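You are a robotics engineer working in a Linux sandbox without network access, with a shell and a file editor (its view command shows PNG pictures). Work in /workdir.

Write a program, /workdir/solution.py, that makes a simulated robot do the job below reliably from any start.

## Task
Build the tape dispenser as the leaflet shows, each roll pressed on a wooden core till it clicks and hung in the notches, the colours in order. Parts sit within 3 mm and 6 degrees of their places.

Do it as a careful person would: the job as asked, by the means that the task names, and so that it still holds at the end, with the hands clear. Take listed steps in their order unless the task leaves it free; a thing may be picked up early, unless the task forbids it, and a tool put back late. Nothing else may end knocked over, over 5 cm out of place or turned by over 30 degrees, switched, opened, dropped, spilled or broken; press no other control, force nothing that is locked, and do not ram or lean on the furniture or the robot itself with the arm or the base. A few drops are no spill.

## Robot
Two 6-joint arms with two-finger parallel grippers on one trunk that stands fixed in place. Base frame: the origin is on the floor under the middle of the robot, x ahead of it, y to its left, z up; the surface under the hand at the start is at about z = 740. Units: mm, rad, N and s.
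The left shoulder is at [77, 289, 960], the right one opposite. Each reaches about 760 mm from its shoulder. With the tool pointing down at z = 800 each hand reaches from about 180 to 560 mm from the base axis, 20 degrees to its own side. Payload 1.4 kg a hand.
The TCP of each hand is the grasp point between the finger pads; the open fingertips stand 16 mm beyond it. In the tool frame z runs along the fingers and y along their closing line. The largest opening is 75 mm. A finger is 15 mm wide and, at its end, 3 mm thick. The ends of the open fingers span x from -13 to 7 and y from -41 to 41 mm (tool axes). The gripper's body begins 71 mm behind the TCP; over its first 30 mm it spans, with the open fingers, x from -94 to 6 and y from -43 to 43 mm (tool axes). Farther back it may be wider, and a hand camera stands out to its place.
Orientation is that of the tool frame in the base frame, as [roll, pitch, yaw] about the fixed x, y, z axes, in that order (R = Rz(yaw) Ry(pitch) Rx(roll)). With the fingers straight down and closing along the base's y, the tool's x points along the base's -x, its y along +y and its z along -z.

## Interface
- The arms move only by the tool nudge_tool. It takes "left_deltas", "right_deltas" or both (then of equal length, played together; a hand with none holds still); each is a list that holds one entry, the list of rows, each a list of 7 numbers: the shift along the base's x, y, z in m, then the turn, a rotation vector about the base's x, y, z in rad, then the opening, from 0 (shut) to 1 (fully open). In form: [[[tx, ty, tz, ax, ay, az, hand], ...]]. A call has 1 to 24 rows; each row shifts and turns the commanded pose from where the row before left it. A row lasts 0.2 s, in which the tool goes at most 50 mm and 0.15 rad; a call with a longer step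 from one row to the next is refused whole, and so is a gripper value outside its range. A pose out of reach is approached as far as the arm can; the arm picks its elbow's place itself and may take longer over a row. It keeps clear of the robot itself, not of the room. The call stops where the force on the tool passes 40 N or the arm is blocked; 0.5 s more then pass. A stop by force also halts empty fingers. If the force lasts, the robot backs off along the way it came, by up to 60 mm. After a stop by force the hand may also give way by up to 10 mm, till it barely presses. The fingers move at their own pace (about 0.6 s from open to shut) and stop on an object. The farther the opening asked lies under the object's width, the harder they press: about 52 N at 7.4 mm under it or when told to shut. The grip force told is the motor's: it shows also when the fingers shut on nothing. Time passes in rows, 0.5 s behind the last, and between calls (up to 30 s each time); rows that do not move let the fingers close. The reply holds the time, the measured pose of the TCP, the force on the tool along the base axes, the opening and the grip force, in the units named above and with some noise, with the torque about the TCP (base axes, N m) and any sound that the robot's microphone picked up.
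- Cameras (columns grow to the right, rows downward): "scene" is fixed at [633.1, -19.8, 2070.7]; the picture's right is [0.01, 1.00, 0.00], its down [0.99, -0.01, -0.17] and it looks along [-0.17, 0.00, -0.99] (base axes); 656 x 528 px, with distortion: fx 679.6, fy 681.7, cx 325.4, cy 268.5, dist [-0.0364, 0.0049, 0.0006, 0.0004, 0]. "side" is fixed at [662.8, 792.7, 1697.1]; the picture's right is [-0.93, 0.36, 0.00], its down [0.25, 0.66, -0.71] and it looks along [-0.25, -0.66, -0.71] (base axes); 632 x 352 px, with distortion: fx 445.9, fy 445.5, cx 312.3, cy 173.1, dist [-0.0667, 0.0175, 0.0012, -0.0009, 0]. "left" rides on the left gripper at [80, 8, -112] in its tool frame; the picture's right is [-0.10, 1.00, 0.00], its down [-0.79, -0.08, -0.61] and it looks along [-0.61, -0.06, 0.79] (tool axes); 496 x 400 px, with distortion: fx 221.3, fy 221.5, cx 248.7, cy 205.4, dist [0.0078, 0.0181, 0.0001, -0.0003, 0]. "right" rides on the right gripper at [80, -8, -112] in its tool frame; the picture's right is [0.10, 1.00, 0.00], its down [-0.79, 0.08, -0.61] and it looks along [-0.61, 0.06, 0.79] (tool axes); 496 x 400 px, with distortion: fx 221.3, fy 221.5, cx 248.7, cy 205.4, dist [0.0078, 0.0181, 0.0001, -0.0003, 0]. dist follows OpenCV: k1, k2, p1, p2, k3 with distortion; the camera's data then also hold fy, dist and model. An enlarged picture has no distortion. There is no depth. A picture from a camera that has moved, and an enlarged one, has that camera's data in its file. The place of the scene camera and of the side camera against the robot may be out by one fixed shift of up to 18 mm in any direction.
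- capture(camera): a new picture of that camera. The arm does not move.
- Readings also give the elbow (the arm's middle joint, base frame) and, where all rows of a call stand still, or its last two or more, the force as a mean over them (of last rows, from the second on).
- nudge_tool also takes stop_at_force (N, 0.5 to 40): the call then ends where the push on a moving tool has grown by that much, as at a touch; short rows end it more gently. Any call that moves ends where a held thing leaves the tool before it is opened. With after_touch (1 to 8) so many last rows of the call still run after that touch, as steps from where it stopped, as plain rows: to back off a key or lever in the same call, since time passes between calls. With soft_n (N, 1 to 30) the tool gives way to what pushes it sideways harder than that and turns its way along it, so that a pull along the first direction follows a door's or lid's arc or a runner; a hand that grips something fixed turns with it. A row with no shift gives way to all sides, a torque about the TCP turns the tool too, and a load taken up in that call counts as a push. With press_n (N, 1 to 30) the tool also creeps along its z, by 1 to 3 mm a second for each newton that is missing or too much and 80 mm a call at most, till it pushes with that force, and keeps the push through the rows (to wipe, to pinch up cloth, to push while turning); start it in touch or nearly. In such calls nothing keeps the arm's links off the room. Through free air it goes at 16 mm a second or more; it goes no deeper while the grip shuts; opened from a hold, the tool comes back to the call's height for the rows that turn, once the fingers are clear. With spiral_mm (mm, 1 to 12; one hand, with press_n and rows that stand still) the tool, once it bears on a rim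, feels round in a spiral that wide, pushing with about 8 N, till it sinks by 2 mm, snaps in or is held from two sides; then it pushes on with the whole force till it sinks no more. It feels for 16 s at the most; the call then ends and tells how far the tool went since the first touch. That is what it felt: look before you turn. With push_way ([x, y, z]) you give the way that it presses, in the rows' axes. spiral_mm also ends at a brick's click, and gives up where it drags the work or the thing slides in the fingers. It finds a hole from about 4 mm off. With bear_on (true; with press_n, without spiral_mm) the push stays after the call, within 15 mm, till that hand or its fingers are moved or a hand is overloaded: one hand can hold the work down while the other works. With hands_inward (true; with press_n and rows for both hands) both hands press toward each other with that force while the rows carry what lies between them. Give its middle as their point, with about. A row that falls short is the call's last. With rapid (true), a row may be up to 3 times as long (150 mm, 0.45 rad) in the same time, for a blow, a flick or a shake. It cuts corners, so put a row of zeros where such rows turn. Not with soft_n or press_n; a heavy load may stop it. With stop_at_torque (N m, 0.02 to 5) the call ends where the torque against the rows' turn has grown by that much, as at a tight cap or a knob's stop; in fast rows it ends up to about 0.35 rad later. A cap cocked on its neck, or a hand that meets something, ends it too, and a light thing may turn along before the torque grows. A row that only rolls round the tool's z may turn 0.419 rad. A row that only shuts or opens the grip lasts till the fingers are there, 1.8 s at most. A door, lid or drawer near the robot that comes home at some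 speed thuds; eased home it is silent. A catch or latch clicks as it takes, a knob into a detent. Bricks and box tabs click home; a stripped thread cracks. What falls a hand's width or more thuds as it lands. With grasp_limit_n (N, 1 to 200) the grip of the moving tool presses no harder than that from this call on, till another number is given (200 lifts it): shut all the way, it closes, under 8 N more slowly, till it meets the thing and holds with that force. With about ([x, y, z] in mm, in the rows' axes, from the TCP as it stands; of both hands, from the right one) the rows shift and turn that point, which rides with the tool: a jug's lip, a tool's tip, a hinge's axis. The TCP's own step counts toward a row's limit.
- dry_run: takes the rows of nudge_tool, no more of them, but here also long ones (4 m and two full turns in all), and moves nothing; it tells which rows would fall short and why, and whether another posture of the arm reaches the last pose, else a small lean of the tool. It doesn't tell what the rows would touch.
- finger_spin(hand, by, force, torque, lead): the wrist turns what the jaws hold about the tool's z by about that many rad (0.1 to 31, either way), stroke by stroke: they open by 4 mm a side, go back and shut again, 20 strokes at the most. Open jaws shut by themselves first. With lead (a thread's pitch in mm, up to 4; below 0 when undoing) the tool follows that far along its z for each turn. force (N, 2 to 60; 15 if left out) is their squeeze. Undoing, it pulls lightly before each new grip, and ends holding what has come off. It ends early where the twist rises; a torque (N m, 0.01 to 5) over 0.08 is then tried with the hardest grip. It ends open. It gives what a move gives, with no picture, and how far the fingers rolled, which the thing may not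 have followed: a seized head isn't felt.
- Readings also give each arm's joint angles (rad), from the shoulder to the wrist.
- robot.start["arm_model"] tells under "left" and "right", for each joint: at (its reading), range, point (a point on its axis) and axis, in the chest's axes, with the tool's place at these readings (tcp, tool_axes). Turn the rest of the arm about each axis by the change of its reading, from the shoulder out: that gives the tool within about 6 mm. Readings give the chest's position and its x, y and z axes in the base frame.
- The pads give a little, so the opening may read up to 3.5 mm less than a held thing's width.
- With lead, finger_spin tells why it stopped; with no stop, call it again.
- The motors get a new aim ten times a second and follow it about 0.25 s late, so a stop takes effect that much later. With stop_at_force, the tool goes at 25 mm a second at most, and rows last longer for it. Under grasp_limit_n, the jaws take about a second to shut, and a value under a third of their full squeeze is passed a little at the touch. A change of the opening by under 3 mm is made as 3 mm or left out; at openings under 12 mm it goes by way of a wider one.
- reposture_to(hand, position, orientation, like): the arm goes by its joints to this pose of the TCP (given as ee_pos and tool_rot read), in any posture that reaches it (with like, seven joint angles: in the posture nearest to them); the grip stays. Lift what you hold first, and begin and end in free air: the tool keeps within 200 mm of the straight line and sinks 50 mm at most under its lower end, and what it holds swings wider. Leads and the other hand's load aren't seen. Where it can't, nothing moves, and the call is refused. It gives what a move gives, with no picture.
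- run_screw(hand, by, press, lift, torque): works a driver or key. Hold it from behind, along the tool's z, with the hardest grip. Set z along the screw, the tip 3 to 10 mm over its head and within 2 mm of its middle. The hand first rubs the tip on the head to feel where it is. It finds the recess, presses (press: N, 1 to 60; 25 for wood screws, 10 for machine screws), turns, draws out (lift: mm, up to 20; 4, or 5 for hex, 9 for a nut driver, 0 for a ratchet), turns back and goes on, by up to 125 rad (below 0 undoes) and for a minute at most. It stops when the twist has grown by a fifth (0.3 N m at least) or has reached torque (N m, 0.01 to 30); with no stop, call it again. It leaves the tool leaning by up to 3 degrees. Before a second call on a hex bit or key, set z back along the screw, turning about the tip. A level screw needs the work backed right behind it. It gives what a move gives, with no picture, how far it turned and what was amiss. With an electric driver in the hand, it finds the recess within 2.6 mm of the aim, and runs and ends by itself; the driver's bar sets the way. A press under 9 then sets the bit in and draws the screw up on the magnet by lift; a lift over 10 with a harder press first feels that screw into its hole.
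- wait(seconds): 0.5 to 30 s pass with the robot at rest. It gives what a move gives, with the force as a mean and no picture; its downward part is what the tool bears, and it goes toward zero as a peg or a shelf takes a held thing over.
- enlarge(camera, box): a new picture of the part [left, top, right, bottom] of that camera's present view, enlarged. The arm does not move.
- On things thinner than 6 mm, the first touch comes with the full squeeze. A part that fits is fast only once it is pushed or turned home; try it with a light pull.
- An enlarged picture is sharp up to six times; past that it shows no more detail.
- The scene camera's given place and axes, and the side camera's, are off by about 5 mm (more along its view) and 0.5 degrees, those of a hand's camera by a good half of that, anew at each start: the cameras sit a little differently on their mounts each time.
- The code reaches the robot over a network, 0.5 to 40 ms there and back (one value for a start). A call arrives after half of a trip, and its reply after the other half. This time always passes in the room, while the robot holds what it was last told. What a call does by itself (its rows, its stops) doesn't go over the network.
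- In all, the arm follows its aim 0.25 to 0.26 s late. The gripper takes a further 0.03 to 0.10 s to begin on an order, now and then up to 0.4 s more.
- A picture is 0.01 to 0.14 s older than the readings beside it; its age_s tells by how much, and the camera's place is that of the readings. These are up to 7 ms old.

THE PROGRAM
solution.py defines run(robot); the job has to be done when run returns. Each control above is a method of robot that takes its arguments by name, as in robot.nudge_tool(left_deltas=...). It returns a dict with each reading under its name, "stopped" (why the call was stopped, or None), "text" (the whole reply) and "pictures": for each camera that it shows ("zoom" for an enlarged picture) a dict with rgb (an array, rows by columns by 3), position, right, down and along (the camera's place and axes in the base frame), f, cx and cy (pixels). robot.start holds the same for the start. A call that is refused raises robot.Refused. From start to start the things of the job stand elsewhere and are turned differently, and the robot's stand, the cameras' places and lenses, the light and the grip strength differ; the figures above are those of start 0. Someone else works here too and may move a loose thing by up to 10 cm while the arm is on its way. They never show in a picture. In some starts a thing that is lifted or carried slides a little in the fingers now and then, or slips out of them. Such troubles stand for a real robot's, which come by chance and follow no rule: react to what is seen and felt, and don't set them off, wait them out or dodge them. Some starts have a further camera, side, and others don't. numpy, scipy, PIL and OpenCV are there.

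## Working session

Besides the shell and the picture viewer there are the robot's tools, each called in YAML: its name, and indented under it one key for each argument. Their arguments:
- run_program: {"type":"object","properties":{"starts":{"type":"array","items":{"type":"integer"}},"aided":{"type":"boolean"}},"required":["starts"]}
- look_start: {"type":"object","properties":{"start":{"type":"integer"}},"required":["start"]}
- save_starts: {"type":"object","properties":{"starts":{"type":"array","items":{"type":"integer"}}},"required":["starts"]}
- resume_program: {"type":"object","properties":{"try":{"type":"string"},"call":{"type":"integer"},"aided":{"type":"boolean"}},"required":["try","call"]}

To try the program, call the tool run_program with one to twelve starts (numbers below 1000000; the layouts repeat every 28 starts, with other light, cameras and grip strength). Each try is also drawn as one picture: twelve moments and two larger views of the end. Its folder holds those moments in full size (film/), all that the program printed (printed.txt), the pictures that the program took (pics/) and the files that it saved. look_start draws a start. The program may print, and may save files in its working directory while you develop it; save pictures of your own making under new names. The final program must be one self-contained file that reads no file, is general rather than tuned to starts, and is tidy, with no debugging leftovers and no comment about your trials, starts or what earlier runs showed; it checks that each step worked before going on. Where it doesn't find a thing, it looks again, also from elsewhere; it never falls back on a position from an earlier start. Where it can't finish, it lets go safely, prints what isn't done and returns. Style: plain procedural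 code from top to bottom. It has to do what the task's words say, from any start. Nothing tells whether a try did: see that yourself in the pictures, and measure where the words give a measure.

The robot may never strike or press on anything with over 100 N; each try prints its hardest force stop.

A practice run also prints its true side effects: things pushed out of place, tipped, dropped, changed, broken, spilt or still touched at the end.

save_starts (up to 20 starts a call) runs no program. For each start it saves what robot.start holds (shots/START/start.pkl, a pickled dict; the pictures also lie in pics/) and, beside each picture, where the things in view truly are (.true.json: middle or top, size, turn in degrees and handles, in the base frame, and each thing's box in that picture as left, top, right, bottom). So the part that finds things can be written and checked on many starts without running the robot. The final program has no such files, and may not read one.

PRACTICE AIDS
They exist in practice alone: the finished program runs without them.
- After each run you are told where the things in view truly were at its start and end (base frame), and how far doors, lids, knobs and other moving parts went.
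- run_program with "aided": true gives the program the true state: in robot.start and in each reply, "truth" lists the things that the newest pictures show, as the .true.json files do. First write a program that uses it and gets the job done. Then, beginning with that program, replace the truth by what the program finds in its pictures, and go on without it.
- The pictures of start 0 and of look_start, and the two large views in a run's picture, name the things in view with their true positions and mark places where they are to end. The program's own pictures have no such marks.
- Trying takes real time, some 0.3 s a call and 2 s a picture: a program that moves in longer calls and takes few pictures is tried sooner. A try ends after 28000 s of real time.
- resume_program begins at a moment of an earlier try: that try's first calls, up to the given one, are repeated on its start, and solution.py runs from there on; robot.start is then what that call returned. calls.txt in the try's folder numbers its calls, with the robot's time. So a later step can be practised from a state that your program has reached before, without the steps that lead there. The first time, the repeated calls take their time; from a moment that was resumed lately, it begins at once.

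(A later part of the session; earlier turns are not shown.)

```bash
cd /workdir; cat src/c_shapes.py src/c_sight.py
```

```text
# ---------------------------------------------------------------- shapes of the parts

# How the colour changes on crossing an edge into a part, as weights of red, green and blue.
BRIGHT, DARK, WARM, RED, PALE = (0.4, 0.4, 0.2), (-0.5, -0.4, -0.1), (1.2, 0, -1.2), (1, -1, 0), (0.15, 0.15, 0.7)
BROWN, ANY = (0.5, -0.8, -0.6), (0, 0, 0)
TAPES = {'red': RED, 'yellow': (0.8, 0.4, -1), 'green': (-0.3, 2, -1.5), 'blue': (-0.2, -0.8, 1.2)}
SLOTS, RACK_SLOTS = 29.0 * np.arange(-2, 3), 36.0 * np.arange(-2, 3)
HOLES = [(x, y) for x in (-38.0, 38.0) for y in (-36.0, 36.0)]
FLOOR, SLOT_FLOOR, BASE_TOP, JIG_TOP, FULL_OPENING = 6.0, 8.0, 16.0, 12.0, 75.0
RAIL_SLOT, RAIL_SEAT, NOTCH, NOTCH_SEAT = -33.0, 27.0, 12.2, 37.6
CORE_PIN, CORE_MIDDLE, ROLL_SEAT = 5.0, 14.0, 6.5
CHEEK_PROFILE = [[(-42, 2), (-40.5, 0), (-35, 0), (-35, 39.5), (-36.2, 42), (-42, 42)],
                 [(-35, 0), (-31, 0), (-31, 34), (-35, 34)],
                 [(-31, 0), (-21, 0), (-21, 30), (-24, 42), (-29.8, 42), (-31, 39.5)],
                 [(-21, 0), (-16, 0), (-16, 30), (-21, 30)],
                 [(-16, 0), (7.7, 0), (7.7, 49.5), (5.3, 53), (-3, 51.5), (-8, 47.6), (-16, 30)],
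                 [(7.7, 0), (16.7, 0), (16.7, 33.8), (7.7, 33.8)],
                 [(16.7, 0), (40.5, 0), (42, 2), (42, 40), (36, 49), (25, 53), (19.1, 53), (16.7, 49.5)]]


def block(xs, ys, zs):
    return np.array(list(itertools.product(xs, ys, zs)), float)


def ring(radius, z, x=0.0, y=0.0, sides=24):
    angles = np.arange(sides) * 2 * np.pi / sides
    return np.c_[x + radius * np.cos(angles), y + radius * np.sin(angles), np.full(sides, z)]


def drum(radius, low, high, sides=32):
    return np.r_[ring(radius, low, sides=sides), ring(radius, high, sides=sides)]


def rectangle(half_x, front, back, z, x=0.0):
    return np.array([(x - half_x, front, z), (x + half_x, front, z), (x + half_x, back, z), (x - half_x, back, z)])


def stroke(start, end, inward, faces, tone, spacing):
    """Samples of a straight edge: place, direction, the way into the part, the normals of its two faces, tone."""
    length = np.linalg.norm(end - start)
    count = int(length / spacing) + 1
    places = start + np.outer((np.arange(count) + 0.5) / count, end - start)
    return np.c_[places, np.tile(np.r_[(end - start) / length, inward, *faces, tone], (count, 1))]


def rim(corners, tone, spacing=3.0):
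    """Samples of the edge of a flat face whose corners run anticlockwise."""
    normal = np.cross(corners[1] - corners[0], corners[2] - corners[1])
    normal = normal / np.linalg.norm(normal)
    return np.concatenate([stroke(a, b, np.cross(normal, b - a), (normal, -normal), tone, spacing)
                           for a, b in zip(corners, np.roll(corners, -1, axis=0))])


def circle(radius, z, tone, x=0.0, y=0.0):
    sides = 12 + 4 * int(radius / 2.5)
    return rim(ring(radius / np.cos(np.pi / sides), z, x, y, sides), tone, 99)


def outline(piece, tone, spacing=3.0):
    """Samples of all edges of a convex piece; each counts where it is seen as part of the silhouette."""
    hull, rows = ConvexHull(piece), []
    for face, neighbours in enumerate(hull.neighbors):
        for corner, other in enumerate(neighbours):
            normals = hull.equations[[face, other], :3]
            if other > face and normals[0] @ normals[1] < 0.9999:
                ends = piece[np.delete(hull.simplices[face], corner)]
                rows.append(stroke(*ends, -normals.sum(0), normals, tone, spacing))
    return np.concatenate(rows)


def make_shape(pieces, edges=(), **spots):
    """A union of convex pieces, with the edges that show in pictures and level spots of a known colour."""
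    planes = [np.unique(ConvexHull(piece).equations.round(5), axis=0) for piece in pieces]
    corners = np.concatenate(pieces)
    middle = (corners.min(0) + corners.max(0)) / 2
    shape = SimpleNamespace(planes=np.concatenate(planes), first=np.cumsum([0] + [len(p) for p in planes[:-1]]),
                            pieces=pieces, corners=corners, middle=middle, spots=spots, edges=None,
                            radius=np.linalg.norm(corners - middle, axis=1).max())
    if len(edges):
        rows, solid = np.concatenate(edges), new_thing('', shape, np.eye(4))
        place, first, second = rows[:, :3], rows[:, 9:12], rows[:, 12:15]
        exposed = [distance(solid, place + 0.6 * a - 0.3 * b) > 0 for a, b in ((first, second), (second, first))]
        shape.edges = rows[exposed[0] & (exposed[1] | ((first * second).sum(1) < -0.99))]
        shape.skin = shape.edges[np.unique(np.round(shape.edges[:, :3] / 7), axis=0, return_index=True)[1], :3]
    return shape


def new_thing(name, shape, where, on=None):
    return SimpleNamespace(name=name, shape=shape, pose=where, on=on, lost=False, fallen=False)


def distance(thing, points):
    """A lower bound of each point's distance from the thing; below 0 inside it."""
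    planes = thing.shape.planes
    heights = apply(inverse(thing.pose), points) @ planes[:, :3].T + planes[:, 3]
    return np.maximum.reduceat(heights, thing.shape.first, axis=1).min(1)


def hides(thing, points, eye):
    """Which of the points the thing hides from the eye."""
    planes, local = thing.shape.planes, inverse(thing.pose)
    here = apply(local, points) @ planes[:, :3].T + planes[:, 3] + 0.35
    rate = planes[:, :3] @ apply(local, eye) + planes[:, 3] + 0.35 - here
    crossing = -here / np.where(np.abs(rate) < 1e-9, 1e-9, rate)
    enter = np.maximum.reduceat(np.where(rate < 0, crossing, 0), thing.shape.first, axis=1)
    leave = np.minimum.reduceat(np.where(rate < 0, 1, crossing), thing.shape.first, axis=1)
    return (np.maximum(enter, 0) < np.minimum(leave, 1)).any(1)


def base_shape():
    edges = [rim(rectangle(6.3, -42.5, 42.5, BASE_TOP, x), DARK, 4) for x in SLOTS]
    edges = np.concatenate(edges + [rim(rectangle(75, -42.5, 50.5, BASE_TOP), BRIGHT, 4)])
    stripe = rim(rectangle(75, -50.5, -42.5, BASE_TOP), RED, 4)
    ribs = [block(xs, (-50.5, 50.5), (0, BASE_TOP)) for xs in np.r_[-75, np.c_[SLOTS - 6.3, SLOTS + 6.3].ravel(), 75].reshape(-1, 2)]
    bars = [block((-75, 75), ys, (0, BASE_TOP)) for ys in ((-50.5, -42.5), (42.5, 50.5))]
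    return make_shape([block((-75, 75), (-50.5, 50.5), (0, SLOT_FLOOR)), *ribs, *bars], [edges[edges[:, 1] > -42.4], stripe],
                      red=block(np.arange(-68, 69, 8), [-46.5], [BASE_TOP]),
                      wood=block((-70, -43.5, -14.5, 14.5, 43.5, 70), (-30, 0, 30, 45), [BASE_TOP]))


def jig_shape():
    edges = [rim(rectangle(62, -60, 60, JIG_TOP), BRIGHT, 5)] + [circle(4.7, JIG_TOP, DARK, *hole) for hole in HOLES]
    return make_shape([block((-62, 62), (-60, 60), (0, JIG_TOP))], edges,
                      wood=block(np.arange(-56, 57, 14), np.arange(-54, 55, 18), [JIG_TOP]),
                      mat=rim(rectangle(70, -68, 68, JIG_TOP), ANY, 12)[:, :3])


def cheek_pieces(x=0.0, z=0.0):
    return [np.array([(x + side, u, z + v) for side in (-5, 5) for u, v in piece], float) for piece in CHEEK_PROFILE]


def cheek_shape():
    tops = [rim(rectangle(4.99, front, front + 5.8, 42), BRIGHT, 2) for front in (-42, -29.8)]
    return make_shape(cheek_pieces(), [outline(piece, BROWN, 2.5) for piece in cheek_pieces()] + tops)


def rack_shape(loaded):
    """The rack, with or without the five cheeks that stand in it."""
    tray = block((-84.7, 84.7), (-49.6, 49.6), (0, JIG_TOP))
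    cheeks = [piece for x in RACK_SLOTS for piece in cheek_pieces(x, FLOOR)] if loaded else []
    edges = [rim(rectangle(84.7, -49.6, 49.6, JIG_TOP), BRIGHT, 4), outline(tray, WARM, 5)]
    return make_shape([tray] + cheeks, edges + [outline(piece, BROWN, 8) for piece in cheeks],
                      timber=block(np.arange(-78, 79, 12), np.arange(-42, 43, 12), [JIG_TOP]),
                      mat=rim(rectangle(97, -60, 60, JIG_TOP), ANY, 12)[:, :3])


def holder_shape(loaded):
    """The rail's holder, with or without the rail."""
    tray, rail = block((-79, 79), (-11.9, 11.9), (0, JIG_TOP)), [block((-71, 71), (-1.5, 1.5), (FLOOR, FLOOR + 22))]
    return make_shape([tray] + rail * loaded, [rim(rectangle(79, -11.9, 11.9, JIG_TOP), BRIGHT), outline(tray, WARM, 5)],
                      timber=block(np.arange(-72, 73, 12), (-8, 8), [JIG_TOP]),
                      mat=np.r_[block(np.r_[-70:-20:12, 70:20:-12], (-26, 26), [JIG_TOP]), block((-90, 90), (-8, 8), [JIG_TOP])])


def rail_shape():
    """The rail: a bar with the teeth of its comb below it."""
    ends = np.r_[-71, np.c_[SLOTS - 5.3, SLOTS + 5.3].ravel(), 71].reshape(-1, 2)
    pieces = [block((-71, 71), (-1.5, 1.5), (7, 22))] + [block(xs, (-1.5, 1.5), (0, 7)) for xs in ends]
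    return make_shape(pieces, [outline(piece, ANY, 2.5) for piece in pieces])


def core_pieces():
    body = np.r_[drum(15.3, ROLL_SEAT, 21.7), ring(14, 23, sides=32)]
    return [drum(3.75, 0, 28, 12), drum(17.5, CORE_PIN, ROLL_SEAT), body]


def core_shape():
    _, flange, body = core_pieces()
    return make_shape(core_pieces(), [outline(flange, WARM, 4), outline(body, WARM, 3), circle(3.4, 28, PALE)],
                      core=np.r_[ring(7, 20, sides=8), ring(12, 20, sides=12)])


def roll_shape(colour, z=0.0, core=()):
    """A roll whose lower face lies at z, on the given pieces of a core or by itself."""
    tape = drum(24, z, z + 15, 40)
    edges = [outline(tape, TAPES[colour], 4), circle(17, z + 15, PALE), circle(15.7, z + 15, DARK)]
    return make_shape([tape, *core], edges + [outline(piece, ANY, 4) for piece in core[1:2]],
                      **{colour: ring(20.7, z + 15, sides=16)})


def leaflet_shape():
    front = np.array([(-210, 0, 0), (210, 0, 0), (210, 146, 263), (-210, 146, 263)], float)
    return make_shape([np.r_[front, block((-210, 210), (0.1, 190), (0, 1))]], [rim(front, PALE, 8)])


def finger_section(z):
    """How far a finger reaches along the tool's -x at that z, and how thick it is there."""
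    levels = (-70, -63, -60, -50, -40, -20, 0, 16)
    return (np.interp(z, levels, (-100, -100, -92, -68, -55, -35, -18, -5)),
            np.interp(z, levels, (23, 23, 23, 20, 16, 8, 5.5, 3)))


def finger_shape(sign):
    def slab(levels):
        return np.concatenate([block((finger_section(z)[0], 6), (0, sign * finger_section(z)[1]), [z]) for z in levels])
    return make_shape([slab((16, 0, -20)), slab((-20, -40)), slab((-40, -70))])


def jaws_shape():
    """Both fingers, wide open, as the hand's camera sees them: their near edges lean a little toward it."""
    lean = shift(4.2, 0, 15.7) @ pose(ry(-0.08)) @ shift(-6, 0, -16)
    fingers = [[apply(lean, piece + (0, sign * FULL_OPENING / 2, 0)) for piece in FINGERS[sign].pieces] for sign in FINGERS]
    return make_shape([*fingers[0], *fingers[1], apply(lean, PALM.pieces[0])],
                      [outline(piece, DARK, 2) for pieces in fingers for piece in pieces[:2]])


def finger_balls():
    """Balls (x, y, z, radius) on the skin of one finger, y counted from its inner face."""
    balls = []
    for z in (16, 12, 8, 4, 0, -5, -10, -15, -21, -28, -36, -44, -52, -60, -68):
        reach, thickness = finger_section(z)
        for x in np.linspace(reach, 6, int((6 - reach) / (4 + 0.14 * (16 - z))) + 2):
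            balls += [(x, y, z, 0.04 * (16 - z)) for y in (0, thickness)]
    return np.array(balls)


def body_balls():
    """Balls (x, y, z, radius) that cover the gripper's body, its motors and the hand's camera."""
    balls = [(*point, 8) for point in block(np.linspace(-91, 3, 7), np.linspace(-40, 40, 6), (-75, -96))]
    balls += [(-44, 0, z, 37) for z in (-115, -140, -166, -185)] + [(-88, 0, -111, 22)]
    balls += [(x, 0, -133, 14) for x in (0, 20, 40, 60)]
    return np.array(balls + [(94, 0, -131, 27), (84, 0, -117, 14)], float)


BASE, JIG, CHEEK, RAIL, CORE, LEAFLET = (build() for build in (base_shape, jig_shape, cheek_shape, rail_shape,
                                                               core_shape, leaflet_shape))
RACK, FULL_RACK, HOLDER, FULL_HOLDER = rack_shape(False), rack_shape(True), holder_shape(False), holder_shape(True)
ROLLS = {colour: roll_shape(colour) for colour in TAPES}
SPOOLS = {colour: roll_shape(colour, ROLL_SEAT, core_pieces()) for colour in TAPES}
FINGERS = {sign: finger_shape(sign) for sign in (-1, 1)}
PALM = make_shape([block((-100, 6), (-43, 43), (-100, -66)), block((-100, -11), (-33, 33), (-215, -100))])
EYE_MOUNT = make_shape([block((-11, 112), (-22, 22), (-150, -108))])
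LIMB, WRIST = make_shape([drum(45, -45, 300, 10)]), make_shape([drum(36, -36, 102, 10)])
TRUNK = make_shape([block((-75, 165), (-430, 430), (800, 875)), drum(30, 800, 1800, 8)]
                   + [drum(50, 800, 1000, 8) + (60, y, 0) for y in (-300, 300)])
JAWS, FINGER_BALLS, BODY_BALLS = jaws_shape(), finger_balls(), body_balls()


def hand_solids(tool, opening):
    fingers = [new_thing('finger', FINGERS[sign], tool @ shift(y=sign * opening / 2)) for sign in FINGERS]
    return fingers + [new_thing('palm', PALM, tool)]


# ---------------------------------------------------------------- finding parts in pictures

# Each colour as log(red / green) and log(blue / green), with how far each may stray.
COLOURS = {'mat': (-0.45, -0.08, 0.2, 0.12), 'wood': (0.13, -0.22, 0.08, 0.13), 'timber': (0.25, -0.4, 0.2, 0.3),
           'core': (0.3, -0.43, 0.09, 0.13), 'red': (0.85, -0.03, 0.25, 0.15), 'yellow': (0.12, -0.75, 0.1, 0.22),
           'green': (-0.42, -0.31, 0.15, 0.08), 'blue': (-0.37, 0.46, 0.22, 0.2)}
ON_TABLE = np.array([1, 1, 0.05, 0.0005, 0.0005, 0.01])
EDGE_DOUBT = 0.3  # by how many mm blur may make a whole outline look smaller or larger


def others(*left_out):
    """The things whose places are known, but for these."""
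    return [thing for thing in job.things
            if not (thing.lost or thing.on and thing.on.lost or any(thing is out for out in left_out))]


def in_view(picture, points, blockers):
    """Which of the points the picture shows."""
    eye = picture.pose[:3, 3]
    shown = in_frame(picture, project(picture, points), 4) & ((points - eye) @ picture.pose[:3, 2] > 20)
    for thing in blockers + picture.hand:
        ways, centre = points[shown] - eye, apply(thing.pose, thing.shape.middle) - eye
        near = np.linalg.norm(np.cross(ways, centre), axis=1) < thing.shape.radius * np.linalg.norm(ways, axis=1)
        index = np.nonzero(shown)[0][near]
        if len(index):
            shown[index] = ~hides(thing, points[index], eye)
    return shown


def edge_samples(picture, shape, where, blockers):
    """The visible samples of a shape's edges: places, pixels, inward normals in the picture, tones, weights."""
    view = apply(inverse(where), picture.pose[:3, 3]) - shape.edges[:, :3]
    view /= np.linalg.norm(view, axis=1, keepdims=True)
    first, second = shape.edges[:, 9:12], shape.edges[:, 12:15]
    facing = (first * view).sum(1) * (second * view).sum(1) < 0.02 * np.minimum((first * second).sum(1), 0)
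    rows, view = shape.edges[facing], view[facing]
    shown = in_view(picture, apply(where, rows[:, :3]), blockers + [new_thing('', shape, where)])
    rows, view = rows[shown], view[shown]
    points = apply(where, rows[:, :3])
    pixels = project(picture, points)
    along, inward = (project(picture, points + 0.01 * rows[:, k:k + 3] @ where[:3, :3].T) - pixels for k in (3, 6))
    normals = along[:, ::-1] * (-1, 1) / (np.linalg.norm(along, axis=1, keepdims=True) + 1e-9)
    normals *= np.sign((normals * inward).sum(1, keepdims=True))
    return SimpleNamespace(points=points, pixels=pixels, normals=normals, tones=rows[:, 15:],
                           weights=np.linalg.norm(np.cross(rows[:, 3:6], view), axis=1),
                           scale=picture.f / ((points - picture.pose[:3, 3]) @ picture.pose[:3, 2]))


def edge_responses(picture, samples, reach):
    """How strongly the picture changes in the expected way, at each pixel's step along the samples' normals."""
    steps = np.arange(-reach - 1, reach + 2)
    places = samples.pixels[:, None] + steps[:, None] * samples.normals[:, None]
    beside = 1.3 * samples.normals[:, None, ::-1] * (-1, 1)
    profile = sum(sample(picture.rgb, places + k * beside) for k in (-1, 0, 1)) / 3
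    change = (profile[:, 2:] - profile[:, :-2]) / 2 / (gaussian_filter1d(profile, 4, axis=1)[:, 1:-1] + 12)
    response = np.where(samples.tones.any(1)[:, None], (change * samples.tones[:, None]).sum(2),
                        0.5 * np.linalg.norm(change, axis=2))
    return gaussian_filter1d(response, 0.6, axis=1)


def saturate(response):
    return np.maximum(response, 0) / (np.abs(response) + 0.03)


def evidence(shape, where, pictures, slack=0.6, blockers=()):
    """The strength of the edges found within slack (mm) of the shape's, and the most that it could be."""
    found = expected = 0.0
    for picture in pictures:
        samples = edge_samples(picture, shape, where, list(blockers))
        if len(samples.points):
            near = np.abs(np.arange(-12, 13)) <= np.maximum(slack * samples.scale, 1)[:, None]
            weights = samples.weights * np.minimum(samples.scale, 1.5) ** 2
            found += weights @ (saturate(edge_responses(picture, samples, 12)) * near).max(1)
            expected += weights.sum()
    return found, expected


def fit(thing, pictures, doubt, frame=None, blockers=None):
    """Moves a thing till its edges lie on the pictures'. doubt is how far it may shift and turn in that frame."""
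    first, blockers = thing.pose, others(thing) if blockers is None else blockers
    frame = first if frame is None else frame
    x, rng, doubt = np.zeros(6), np.random.default_rng(0), np.asarray(doubt, float)

    def moved(x):
        return frame @ twist(np.eye(4), x) @ inverse(frame) @ first

    def measure(scatter):
        for picture in pictures:
            samples = edge_samples(picture, thing.shape, moved(x), blockers)
            if len(samples.points) > 3:
                J = np.stack([((project(picture, apply(moved(x + 1e-3 * step) @ inverse(moved(x)), samples.points))
                                - samples.pixels) * samples.normals).sum(1) * 1e3 for step in np.eye(6)], axis=1)
                spread = np.median(np.linalg.norm(J * scatter, axis=1))
                yield samples, J, spread, edge_responses(picture, samples, int(min(3 * spread + 4, 70)))

    width = np.linalg.norm(doubt * np.r_[1, 1, 1, np.full(3, thing.shape.radius / 2)])
    for share in (1, 0.4, 0.16, 0.06):
        if share * width > 0.7:
            tries = np.r_[np.zeros((1, 6)), rng.normal(size=(1200, 6)) * doubt * share]
            score, total = np.zeros(len(tries)), 1.0
            for samples, J, spread, response in measure(doubt * share):
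                table = maximum_filter1d(saturate(response), 1 + 2 * int(0.15 * spread + 0.7), axis=1)
                table = gaussian_filter1d(table, 0.1 * spread + 0.5, axis=1)
                steps = np.clip(np.rint(tries @ J.T) + table.shape[1] // 2, 0, table.shape[1] - 1).astype(int)
                weights = samples.weights * np.minimum(samples.scale, 1.5) ** 2
                score, total = score + table[np.arange(len(J)), steps] @ weights, total + weights.sum()
            x = x + tries[np.argmax(score / total - 0.006 * (((x + tries) / doubt) ** 2).sum(1))]
    shrink, prior = 0.0, np.r_[doubt, EDGE_DOUBT] ** -2.0
    for window in (2.5, 1.5, 1.0):
        H, pull = np.diag(prior), -prior * np.r_[x, shrink]
        for samples, J, _, response in measure(np.zeros(6)):
            steps, rows, J = np.arange(-3, 4) - shrink * samples.scale[:, None], np.arange(len(J)), np.c_[J, samples.scale]
            peaks = (response[:, 1:-1] >= response[:, :-2]) & (response[:, 1:-1] >= response[:, 2:])
            merit = saturate(response[:, 1:-1]) ** 2 * peaks / (1 + (steps / window) ** 2)
            before, top, after = (response[rows, merit.argmax(1) + k] for k in range(3))
            error = steps[rows, merit.argmax(1)] + (after - before) / np.maximum(2 * (2 * top - before - after), 1e-6)
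            weight = 0.25 * samples.weights * (merit.max(1) > 0) * saturate(top) ** 2
            weight /= (1 + (error / window) ** 2) ** 2 * (0.4 ** 2 + (0.25 * samples.scale) ** 2)
            H, pull = H + J.T * weight @ J, pull + J.T @ (weight * error)
        step = np.linalg.solve(H, pull)
        x, shrink = x + step[:6], shrink + step[6]
    found, expected = evidence(thing.shape, moved(x), pictures, blockers=blockers)
    return SimpleNamespace(pose=moved(x), score=found / (expected + 10), seen=expected, x=x,
                           doubt=np.sqrt(np.diag(np.linalg.inv(H)))[:6], shrink=shrink)


def colour_match(picture, pixels, colour):
    """How well the picture has that colour at these pixels, from 0 to 1."""
    if picture.chroma is None:
        light = np.log(cv2.GaussianBlur(picture.rgb, (0, 0), 1) + 4)
        picture.chroma = light[..., ::2] - light[..., 1:2]
        on_mat = picture.chroma[mat_mask(picture) > 0]
        if len(on_mat) > 5000:
            picture.chroma -= np.clip(np.median(on_mat, axis=0) - COLOURS['mat'][:2], -0.1, 0.1)
    return np.exp(-0.5 * (((sample(picture.chroma, pixels) - COLOURS[colour][:2]) / COLOURS[colour][2:]) ** 2).sum(-1))


def candidates(shape, pictures, yaws):
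    """Yields the level poses at which the pictures show the shape's colours, the best first, each with its match."""
    level, step = next(iter(shape.spots.values()))[0, 2], 3.0
    points = plane_points(AREA_LOW, AREA_HIGH, step, level)
    maps, total = dict.fromkeys(shape.spots, 0.0), 0.15
    tall = [thing for thing in others() if thing.shape.radius > 45 and apply(thing.pose, thing.shape.corners)[:, 2].max() > 25]
    for picture in pictures:
        pixels = project(picture, points)
        shown = in_view(picture, points.reshape(-1, 3), tall).reshape(points.shape[:2])
        sharpness = picture.f * picture.pose[2, 3] / ((points - picture.pose[:3, 3]) ** 2).sum(2)
        weight = shown * np.minimum(sharpness, 1) ** 2 * (sample(picture.rgb, pixels).max(2) > 30)
        total = total + weight
        for colour in maps:
            maps[colour] = maps[colour] + weight * colour_match(picture, pixels, colour)
    half, scores = int(shape.radius / step) + 8, []
    for yaw in yaws:
        scores.append(0)
        for colour, spots in shape.spots.items():
            kernel = np.zeros((2 * half + 1, 2 * half + 1), np.float32)
            np.add.at(kernel, tuple(np.rint((spots @ rz(yaw).T)[:, 1::-1].T / step).astype(int) + half), 1 / len(spots))
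            scores[-1] += cv2.filter2D((maps[colour] / total).astype(np.float32), -1, kernel,
                                       borderType=cv2.BORDER_CONSTANT) / len(maps)
    match, turned = np.max(scores, axis=0), np.argmax(scores, axis=0)
    best = match - 0.6 * cv2.blur(match, (25, 25))
    while best.max() > 0.1:
        at = np.unravel_index(np.argmax(best), best.shape)
        yield flat(*points[at][:2], yaws[turned[at]]), match[at]
        best[np.linalg.norm(points - points[at], axis=2) < 24] = 0
```

```bash
cd /workdir; cat dev/hook.py; cat tmp/ed.py; cat tmp/lib.py; cat tmp/t_plan.py; cat tmp/show.py; cat mk.sh
```

```text
# ---- development hooks (never in the final program)
import pickle, time, traceback, copy, functools
np.set_printoptions(precision=2,suppress=True,linewidth=200)
LOG=[]; NP=[0]; NC=[0]; RT=[0.0]; T0=time.time()
_out=open('debug.txt','w'); _print=print
def note(*a): _print(*a,file=_out,flush=True)
def print(*a): note('PRINT',*a); _print('[%d]'%NC[0],*a)
def _small(p): 
    q=copy.copy(p); q.rgb=cv2.imencode('.jpg',np.clip(p.rgb[...,::-1],0,255).astype('u1'),[1,95,cv2.IMWRITE_JPEG_SAMPLING_FACTOR,cv2.IMWRITE_JPEG_SAMPLING_FACTOR_444])[1]
    for k in list(vars(q)):
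        if k not in('rgb','f','centre','size','told','pose','support','n'): delattr(q,k)
    return q
def _shape_name(s):
    for k,v in globals().items():
        if v is s: return k
    for k in('ROLLS','SPOOLS'):
        for c,v in globals()[k].items():
            if v is s: return '%s[%r]'%(k,c)
def _x(x): return '[%.1f %.1f %.1f | %.1f %.1f %.1f]'%(*x[:3],*np.degrees(x[3:]))
TRUTH=[None]; BENCH=[None]
def _mid(t): return apply(t.pose,t.shape.middle)
def _tl(tr): return tr['things'] if isinstance(tr,dict) else tr
def _true(t,tr=None):
    tr=tr or TRUTH[0]
    if not tr or BENCH[0] is None: return None
    key=t.name.replace(' roll',' tape')
    c=[(np.linalg.norm(apply(inverse(BENCH[0]),q['centre'])-_mid(t)),k,q) for k,q in enumerate(_tl(tr)) if key in q['name']]
    return min(c)[2] if c else None
def _err(t,axes=None):
    q=_true(t)
    if not q: return ''
    e=_mid(t)-apply(inverse(BENCH[0]),np.array(q['centre'])+(0,0,.5*(t.name=='cheek')))
    return 'ERR %s tilt %s/%.1f'%(e if axes is None else e@axes,q.get('tilt'),np.degrees(np.arccos(min(abs(t.pose[2,2]),1))))
def _register():
    tr=job.robot.start.get('truth')
    if not tr: return
    r=[q for q in _tl(tr) if q['name']=='notched cheek']; yaw=np.radians(r[0]['yaw'])
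    BENCH[0]=flat(0,0,yaw,740); BENCH[0][:2,3]=inverse(job.trunk.pose)[:2,3]+inverse(job.trunk.pose)[:2,:2]@(300,100)-rz(yaw)[:2,:2]@(300,100)
    for k in range(3):
        e=[np.array(q['centre'])-apply(BENCH[0],_mid(t)) for t in job.cheeks+job.rolls+job.cores+[job.base,job.rail] for q in [_true(t,tr)] if q]
        m=np.median(e,axis=0); e=np.array(e); ok=np.linalg.norm((e-m)[:,:2],axis=1)<2
        BENCH[0][:2,3]+=(e[ok].mean(0) if ok.any() else m)[:2]
    note('registered',np.abs(e[:,:2]).max(0))
class _Robot:
    def __init__(s,r): s.r=r; s.start=r.start; s.Refused=r.Refused
    def __getattr__(s,k):
        def f(**a):
            NC[0]+=1; r=getattr(s.r,k)(**a); RT[0]=r.get('time_s',RT[0])
            if 'left_contact_force' in r: s.last=r
            if k in('capture','enlarge'): TRUTH[0]=r.get('truth')
            return r
        return f
_photograph=photograph
def photograph(camera,box=None):
    p=_photograph(camera,box); NP[0]+=1; p.n=NC[0]
    if camera not in('left','right'): LOG.append(dict(kind='scene',pic=_small(p),cam=camera))
    return p
_sight=sight
def sight(arm,*a,**k):
    before=tool_now(arm); p=_sight(arm,*a,**k); d=gap(tool_now(arm),before)
    note('    sight %d %s n=%d jump'%(p.n,arm.name,p.support),_x(d),'tcp',tool_now(arm)[:3,3].round(1),'w %.1f'%arm.width)
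    LOG.append(dict(kind='sight',pic=_small(p),cam=arm.name,eye=arm.eye.copy(),width=arm.width,held=arm.held and arm.held.name,in_hand=arm.in_hand,
       things=[(t.name,_shape_name(t.shape),t.pose.copy()) for t in job.things],fits=[],truth=TRUTH[0],bench=BENCH[0]))
    p.entry=LOG[-1]
    return p
_fit=fit
def fit(thing,pictures,doubt,frame=None,blockers=None):
    f=_fit(thing,pictures,doubt,frame,blockers)
    if len(pictures)==1 and hasattr(pictures[0],'entry'):
        note('      fit %s %.2f/%d'%(thing.name,f.score,f.seen),_x(f.x),'+-',f.doubt[:3].round(1),_err(new_thing(thing.name,thing.shape,f.pose),pictures[0].tool[:3,:3] if holder_of(thing) else None))
        pictures[0].entry['fits'].append(dict(name=thing.name,shape=_shape_name(thing.shape),first=thing.pose.copy(),pose=f.pose,camera=pictures[0].pose.copy(),doubt=doubt,frame=frame,score=f.score))
    return f
_send=send
def send(arm,aims):
    c=NC[0]; st=_send(arm,aims); r=job.robot.last; aim=joints_for(arm.side,aims[-1])
    txt=[l for l in arm.heard.split('\n') if l.strip() and not l.startswith(('time_s','left_','right_','chest ','stops so far','left joints allow','right joints allow'))]
    F=np.array(r[arm.name+'_contact_force'])
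    if aim is not None:
        lag=(aim-arm.motors)*1e3
        if VERBOSE or txt or st: note('      send %d %s lag'%(NC[0],arm.name[0]),lag.round().astype(int),'F',F.round().astype(int),'w %.1f'%arm.width,' | '.join(txt)[:150])
    LOG.append(dict(kind='send',n=NC[0],arm=arm.name,aim=aim,motors=arm.motors.copy(),F=F,M=r[arm.name+'_wrist_torque'],stopped=st,text=arm.heard if txt or st else '',lag=arm.lag.copy()))
    return st
VERBOSE=False
def _traced(name,depth,after=None):
    g=globals()[name]
    def f(*a,**k):
        note('  '*depth+'%s %s  (call %d, t %.0f, real %.0f)'%(name,' '.join(str(getattr(x,'name',x)) for x in a if hasattr(x,'name') or isinstance(x,(str,float,int))),NC[0],RT[0],time.time()-T0))
        r=g(*a,**k)
        if after: note('  '*depth+' ->',after(r,*a))
        return r
    globals()[name]=f
for _n in('fit_part','press_roll','hang_roll','stand_core','search','place_base','set_down'):
    if _n in globals(): _traced(_n,0)
_traced('find_everything',0,lambda r,s:_register())
_ch=check_hold
def check_hold(arm,p,*a):
    _ch(arm,p,*a); note('      hold',_x(gap(arm.in_hand@arm.grip.tool,np.eye(4))),_err(arm.held,p.tool[:3,:3]))
_traced('pick',1,lambda r,arm,th,grip,spin:'tilt %d w %.1f in-hand %s'%(np.degrees(np.arccos(-tool_now(arm)[2,2])),arm.width,_x(gap(arm.in_hand@grip.tool,np.eye(4)))))
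_traced('hand_over',1,lambda r,g,goals:'w %.1f in-hand %s'%(partner(g).width,_x(gap(partner(g).in_hand@partner(g).grip.tool,np.eye(4)))))
_traced('line_up',1,lambda r,arm,goal,*a:_x(offset(arm,goal)))
_traced('bear_down',1,lambda r,arm,goal,*a:_x(offset(arm,goal))+' F %s'%np.round(job.robot.last[arm.name+'_contact_force']))
_traced('let_go',1); _traced('confirm',1)
_glide=glide
def glide(arm,goal,step=10.0):
    t=tool_now(arm); r=_glide(arm,goal,step); x=gap(tool_now(arm),goal); LOG.append(dict(kind='glide',miss=x,way=gap(goal,t),q=arm.motors.copy()))
    if np.linalg.norm(x[:3])>4: note('      glide %.0f q3 %.2f miss'%(np.linalg.norm(gap(goal,t)[:3]),arm.motors[2]),_x(x)); return r
def dump(): pickle.dump(LOG,open('log.pkl','wb'))
_run=run
def run(robot):
    try: _run(_Robot(robot))
    except Exception: print(traceback.format_exc()[-700:]); note(traceback.format_exc())
    note('END call %d t %.0f real %.0f cpu %.0f'%(NC[0],RT[0],time.time()-T0,time.process_time())); dump()
def edit(p,*pairs):
    p=p if '/' in p else 'src/'+p
    s=open('/workdir/'+p).read()
    for a,b in pairs:
        assert s.count(a)==1,(p,a,s.count(a))
        s=s.replace(a,b)
    open('/workdir/'+p,'w').write(s)
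def redo(p,name,new):
    """replace a whole top-level def"""
    import re
    p=p if '/' in p else 'src/'+p
    s=open('/workdir/'+p).read()
    m=re.search(r'^def %s\(.*?(?=^\S|\Z)'%name,s,re.S|re.M); assert m,name
    s=s[:m.start()]+(new.strip('\n')+'\n\n\n' if new.strip() else '')+s[m.end():]
    open('/workdir/'+p,'w').write(s)
import sys,glob,pickle,json,time; sys.path.insert(0,'/workdir/tmp')
from mont import mont
for _f in sorted(glob.glob('/workdir/src/*.py')): exec(compile(open(_f).read(),_f,'exec'))
np.set_printoptions(precision=2,suppress=True,linewidth=200)
def load_start(s): return pickle.load(open(f'/workdir/shots/{s}/start.pkl','rb'))
def truths(s):
    th={}
    for f in glob.glob(f'/workdir/shots/{s%28}/pics/*.true.json'):
        for t in json.load(open(f))['things']: th[(t['name'],tuple(t['centre']))]=t
    return list(th.values())
def bench_truth(s):
    r=[t for t in truths(s) if t['name']=='combed rail'][0]
    return flat(*r['centre'][:2],np.radians(r['yaw']),740)@shift(-125,-70)
def bgr(p): return np.clip(p.rgb[...,::-1],0,255).astype('u1').copy()
def ortho(p,low,high,step=1,z=0): return np.clip(sample(p.rgb,project(p,plane_points(low,high,step,z)))[::-1,:,::-1],0,255).astype('u1').copy()
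def rect(p,O,U,V,ur,vr,res=.15,tick=5):
    us=np.arange(*ur,res);vs=np.arange(vr[1],vr[0],-res);A,B=np.meshgrid(us,vs)
    X=np.array(O,float)+A[...,None]*np.array(U,float)+B[...,None]*np.array(V,float)
    o=np.clip(sample(p.rgb,project(p,X))[...,::-1],0,255).astype('u1').copy()
    for a in np.arange(np.ceil(ur[0]/tick)*tick,ur[1],tick):
        for b in np.arange(np.ceil(vr[0]/tick)*tick,vr[1],tick):
            cv2.circle(o,(int(round((a-ur[0])/res)),int(round((vr[1]-b)/res))),1,(255,0,255),-1)
        if a%(2*tick)==0: cv2.putText(o,'%d'%a,(int((a-ur[0])/res)-10,o.shape[0]-3),0,.4,(255,0,255),1)
    for b in np.arange(np.ceil(vr[0]/tick)*tick,vr[1],tick):
        if b%(2*tick)==0: cv2.putText(o,'%d'%b,(0,int((vr[1]-b)/res)+4),0,.4,(255,0,255),1)
    return o
def load_log(run,s=None):
    L=pickle.load(open(glob.glob(f'/workdir/runs/{run}*/log.pkl' if s is None else f'/workdir/runs/{run}_start{s}/log.pkl')[0],'rb'))
    for e in L:
        if 'pic' in e:
            p=e['pic']; p.rgb=cv2.imdecode(p.rgb,1)[...,::-1].astype('f4'); p.chroma=None; p.hand=hand_solids(p.pose@inverse(e['eye']),e['width']) if 'eye' in e else []
    return L
S15=[2,4,5,7,9,11,12,13,15,19,21,27]
def tiles_of(L): return [e['pic'] for e in L if e['kind']=='scene' and e['cam']=='scene'][1:7]
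def mosaic(tiles,low=(-60,-60),high=(720,450),step=1,z=0):
    P=plane_points(low,high,step,z); out=np.zeros(P.shape[:2]+(3,),'f4'); best=np.full(P.shape[:2],0.)
    for p in tiles:
        px=project(p,P); d=np.minimum(px,p.size-1-px).min(-1); m=d>best; out[m]=sample(p.rgb,px)[m]; best[m]=d[m]
    return np.clip(out[::-1,:,::-1],0,255).astype('u1').copy()

def overlay(p,things,k=2,crop=None,blockers=None):
    im=cv2.resize(bgr(p),None,fx=k,fy=k,interpolation=cv2.INTER_CUBIC); allp=[]
    for t in things:
        if t.shape.edges is None: continue
        S=edge_samples(p,t.shape,t.pose,[b for b in (things if blockers is None else blockers) if b is not t])
        for q in S.pixels: cv2.circle(im,tuple(np.rint((q+.5)*k-.5).astype(int)),1,(255,0,255),-1)
    if crop is not None:
        px=(project(p,apply(crop.pose,crop.shape.corners))+.5)*k; c=(px.min(0)+px.max(0))/2; r=np.ptp(px,axis=0).max()/2*1.3
        im=cv2.warpAffine(im,np.array([[1,0,r-c[0]],[0,1,r-c[1]]]).round(),(int(2*r),int(2*r)))
    return im
def scene_of(run,s):
    L=load_log(run,s); job.things=[]; job.scene=[e for e in L if e['kind']=='scene'][0]['pic']; T=tiles_of(L); find_mat(job.scene); refine_scene(T); return L,T

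def things_of(e): return [new_thing(n,eval(s),p) for n,s,p in e['things'] if s]
def entry(L,n): return [e for e in L if e['kind']=='sight' and e['pic'].n==n][0]
def show(run,s,ns,cols=3,w=520,out='tmp/a.png',crop=None,k=2):
    L=load_log(run,s); ims=[]; lab=[]
    for n in ns:
        e=entry(L,n); p=e['pic']; TH=things_of(e)
        im=cv2.resize(bgr(p),None,fx=k,fy=k,interpolation=cv2.INTER_CUBIC); last=None
        for f in e['fits']:
            sh=eval(f['shape']); p.pose=f['camera']; p.hand=hand_solids(p.pose@inverse(e['eye']),e['width'])
            S=edge_samples(p,sh,f['pose'],[b for b in TH if not(b.shape is sh and np.abs(b.pose-f['first']).max()<8)])
            for q in S.pixels: cv2.circle(im,tuple(np.rint((q+.5)*k-.5).astype(int)),1,(255,0,255) if f['name']==e['held'] else (255,255,0),-1)
            if crop and crop in f['name']: last=(project(p,apply(f['pose'],sh.corners))+.5)*k
        if not e['fits']: im=overlay(p,TH,k)
        if last is not None:
            c=(last.min(0)+last.max(0))/2; r=np.ptp(last,axis=0).max()/2*1.4
            im=cv2.warpAffine(im,np.array([[1,0,r-c[0]],[0,1,r-c[1]]]).round(),(int(2*r),int(2*r)))
        ims.append(im); lab.append(n)
    mont(ims,out,cols,w,lab)
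exec(open('/workdir/tmp/lib.py').read())
def world(s):
    st=load_start(s); B=bench_truth(s); I=inverse(B)
    job.things=[]; job.trunk, job.mat = add_thing('trunk', TRUNK, I), new_thing('mat', None, np.eye(4))
    job.arms=[new_arm(n,st) for n in('left','right')]
    for a in job.arms: a.motors=a.rest.copy(); a.shoulder=I@shift(z=740)@a.shoulder
    add_room(B,[]); lf=job.things[-2]; lf.pose=flat(300,258); job.things[-1].pose=shift(y=258)
    job.jig=add_thing('jig',JIG,flat(494.4,180)); rack=add_thing('rack',RACK,flat(109.7,180.2)); h=add_thing('holder',HOLDER,flat(125,70))
    job.cheeks=[add_thing('cheek', CHEEK, rack.pose @ shift(x, 0, FLOOR), rack) for x in RACK_SLOTS]
    job.rail=add_thing('rail',RAIL,h.pose@shift(z=FLOOR),h); job.cores=[]; R={}
    for t in truths(s):
        c=apply(I,t['centre']); n=t['name']
        if 'base' in n: job.base=add_thing('base',BASE,flat(c[0],c[1],np.radians(t['yaw'])-yaw_of(B)))
        if 'core' in n:
            T=shift(*c)
            if t['tilt']:
                d=c[:2]-(494.4,180); k=np.argmax(np.abs(d)); w=np.zeros(3); w[k]=np.sign(d[k]); T=pose(turn(np.cross((0,0,1),w)*np.radians(t['tilt'])),c)
            job.cores.append(add_thing('core',CORE,T@shift(z=-14)))
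        if 'roll' in n: R[n.split()[0]]=add_thing(n,ROLLS[n.split()[0]],flat(*c[:2]))
        if n=='leaflet': lf.pose=flat(c[0],c[1]-96)
    job.rolls=[R[c] for c in TAPES]; add_grips()
def tell(p):
    return '--' if p[1] is None else '%s%d/%.1f'%(p[1].name[0].upper(),np.degrees(np.arccos(-p[2].tool[2,2])),p[0])
if __name__=='__main__':
  for s in [int(a) for a in sys.argv[1:]] or range(28):
    t0=time.time(); world(s); o=['%2d %4d (%d,%d) y%4d'%(s,np.degrees(yaw_of(bench_truth(s))),*job.base.pose[:2,3],np.degrees(yaw_of(job.base.pose)))]
    for c,x in list(zip(job.cheeks,SLOTS))[::-1]:
        g=[new_goal(job.base,shift(x,0,SLOT_FLOOR),8)]; o.append(tell(plan_pick(c,g))); c.pose=job.base.pose@g[0].pose
    g=[new_goal(job.base,shift(0,RAIL_SLOT,SLOT_FLOOR+RAIL_SEAT),15)]; o.append('rail '+tell(plan_pick(job.rail,g))); job.rail.pose=job.base.pose@g[0].pose
    o.append('cores')
    for c in job.cores:
        if c.pose[2,3]<6: o.append(tell(plan_pick(c,[new_goal(job.jig,shift(*h,7),5) for h in HOLES])))
    o.append('rolls')
    for c in job.rolls: o.append(tell(plan_pick(c,[new_goal(job.jig,shift(*h,13.5),16) for h in HOLES])))
    o.append('hang'); sp=new_thing('sp',SPOOLS['red'],np.eye(4))
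    for x in(-43.5,43.5):
        g=[new_goal(job.base,shift(x,NOTCH,SLOT_FLOOR+v)@pose(ry(sd*np.pi/2))@shift(z=-14),30,.1*(v-46)) for v in(46,49,52) for sd in(1,-1)]
        o.append('/'.join('%.1f'%min(plan_placing(a,sp,gr,g)[0] for gr in sp.shape.grips) for a in job.arms))
    print(' '.join(o),'%.0fs'%(time.time()-t0))
exec(open('/workdir/tmp/lib.py').read())
a=sys.argv[1:]; o=dict(x.split('=') for x in a if '=' in x); a=[x for x in a if '=' not in x]
show(a[0],a[1],[int(x) for x in a[2:]],int(o.get('cols',3)),int(o.get('w',520)),crop=o.get('crop'),k=int(o.get('k',2)))
#!/bin/bash
cd /workdir; cat src/*.py "$@" > solution.py; python -m py_compile solution.py
```

```bash
cd /workdir; cat src/a_math.py; grep -n "^def \|^[A-Z_]* *[,=]" src/b_camera.py
```

```text
"""Builds the tape dispenser of the leaflet with two soft arms.

All places are kept in the frame of the grid on the cutting mat (x along the bench, y away from the robot, z up,
mm), which every camera can see. The arms are calibrated against that grid, and each grasp and each fit is
steered by pictures from the hand's own camera.
"""
import itertools
from types import SimpleNamespace

import cv2
import numpy as np
from scipy.ndimage import gaussian_filter1d, maximum_filter1d
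from scipy.spatial import ConvexHull
from scipy.spatial.transform import Rotation

job = SimpleNamespace(things=[], searches=0)


class Trouble(Exception):
    """A step that cannot go on as planned."""


# ---------------------------------------------------------------- poses

def turn(vector):
    return cv2.Rodrigues(np.asarray(vector, float))[0]


def rx(angle):
    return turn([angle, 0, 0])


def ry(angle):
    return turn([0, angle, 0])


def rz(angle):
    return turn([0, 0, angle])


def pose(rotation=None, place=(0, 0, 0)):
    T = np.eye(4)
    T[:3, 3] = place
    if rotation is not None:
        T[:3, :3] = rotation
    return T


def shift(x=0.0, y=0.0, z=0.0):
    return pose(None, (x, y, z))


def flat(x, y, yaw=0.0, z=0.0):
    return pose(rz(yaw), (x, y, z))


def yaw_of(T):
    return np.arctan2(T[1, 0], T[0, 0])


def inverse(T):
    return pose(T[:3, :3].T, -T[:3, :3].T @ T[:3, 3])


def apply(T, points):
    return np.asarray(points, float) @ T[:3, :3].T + T[:3, 3]


def twist(T, x):
    """T shifted by x[:3] and turned about its own origin by x[3:], both in the outer axes."""
    return pose(turn(x[3:]) @ T[:3, :3], T[:3, 3] + x[:3])


def gap(T, origin):
    """The twist that leads from origin to T."""
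    return np.r_[T[:3, 3] - origin[:3, 3], Rotation.from_matrix(T[:3, :3] @ origin[:3, :3].T).as_rotvec()]


def lever(offset):
    """What a small twist at one point comes to at a point that far from it."""
    J = np.eye(6)
    J[:3, 3:] = np.cross(np.eye(3), offset).T
    return J


def between(first, last, step, step_angle=0.1):
    """Poses along the straight way from first (left out) to last."""
    x = gap(last, first)
    count = int(max(np.linalg.norm(x[:3]) / step, np.linalg.norm(x[3:]) / step_angle)) + 1
    return [twist(first, x * k / count) for k in range(1, count + 1)]


def pointing(yaw, tilt=0.0):
    """Tool axes with the fingers down, then leant forward by tilt; the camera is on the side away from yaw."""
    return rz(yaw) @ ry(-tilt) @ np.diag([-1.0, 1.0, -1.0])


# ---------------------------------------------------------------- kinematics

JOINT_LOW = np.array([-2.58, -1.53, 0.04, -1.535, 0.04, -2.059])
JOINT_HIGH = np.array([3.01, 2.05, 3.05, 1.535, 3.10, 2.059])
UPPER_ARM, FOREARM, FOREARM_BEND = 264.0, np.hypot(60.0, 245.0), np.arctan2(60.0, 245.0)
STRAIGHT = FOREARM_BEND + 0.12


def chain(side, q):
    """The tool's pose in the base frame, with a point on each joint's axis and these axes."""
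    R0 = rz(-side * q[0])
    R1, R2, R3 = (R0 @ ry(angle) for angle in np.cumsum(q[1:4]))
    R4 = R3 @ rx(-side * q[4])
    R5 = R4 @ ry(q[5])
    points = np.cumsum([(60, 300 * side, 960), 20 * R0[:, 0], UPPER_ARM * R1[:, 2], R2 @ (-60, 0, 245),
                        74 * R3[:, 2], (0, 0, 0)], axis=0)
    axes = np.array([(0, 0, -side), R0[:, 1], R0[:, 1], R0[:, 1], -side * R3[:, 0], R4[:, 1]])
    return pose(R5 @ rx(side * np.pi / 2), points[5] + R5 @ (44, -166.3 * side, 0)), points, axes


def jacobian(points, axes, at):
    return np.vstack([np.cross(axes, at - points).T, axes.T])


def joints_for(side, T):
    """The joint angles for a tool pose in the base frame, or None where the arm is too short."""
    wrist = T[:3, 3] - T[:3, :3] @ (44, 0, 166.3) - (60, 300 * side, 960)
    azimuth = np.arctan2(wrist[1], wrist[0])
    R = rz(-azimuth) @ T[:3, :3]
    swing, pitch = np.arccos(np.clip(-side * R[1, 2], -1, 1)), np.arctan2(R[0, 2], R[2, 2]) % (2 * np.pi)
    out, up = np.hypot(wrist[0], wrist[1]) - 20 - 74 * np.sin(pitch), wrist[2] - 74 * np.cos(pitch)
    cosine = (out ** 2 + up ** 2 - UPPER_ARM ** 2 - FOREARM ** 2) / (2 * UPPER_ARM * FOREARM)
    if abs(cosine) > 1:
        return None
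    bend = np.arccos(cosine)
    shoulder = np.arctan2(out, up) - np.arctan2(FOREARM * np.sin(bend), UPPER_ARM + FOREARM * cosine)
    elbow = bend + FOREARM_BEND
    roll = (ry(pitch) @ rx(-side * swing)).T @ R @ rx(-side * np.pi / 2)
    return np.array([-side * azimuth, shoulder, elbow, pitch - shoulder - elbow, swing,
                     np.arctan2(roll[0, 2], roll[0, 0])])


def gravity_load(side, q):
    """The torque of the arm's own weight on each joint, N m."""
    tool, points, axes = chain(side, q)
    masses = ((1, 1.47, points[1:3].mean(0)), (2, 0.98, points[2:4].mean(0)), (3, 0.8, points[4]),
              (5, 0.7, apply(tool, (-44, 0, -110))))
    load = np.zeros(6)
    for last, mass, centre in masses:
        moment = (centre - points[:last + 1]) * mass * 9.81e-3
        load[:last + 1] += axes[:last + 1, 1] * moment[:, 0] - axes[:last + 1, 0] * moment[:, 1]
    return load


3:TABLE_HEIGHT = 740.0
4:MAT_LOW, MAT_HIGH = np.array([-15.0, -25.0]), np.array([655.0, 265.0])
5:AREA_LOW, AREA_HIGH = np.array([-60.0, -60.0]), np.array([720.0, 450.0])
8:def prepare(raw):
23:def photograph(camera, box=None):
29:def project(picture, points):
34:def in_frame(picture, pixels, border=2):
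38:def rays(picture, pixels):
42:def sample(image, pixels):
50:def plane_points(low, high, step, z=0.0):
55:def mat_mask(picture):
60:def grid_lines(picture):
84:def grid_guesses(lines, guess, spread):
103:def grid_fit(lines, camera, spread):
125:def localise(picture, lines, guess, spread):
142:def find_mat(picture):
160:def bench_frame(picture):
167:def scene_tiles():
179:def refine_scene(tiles):
```

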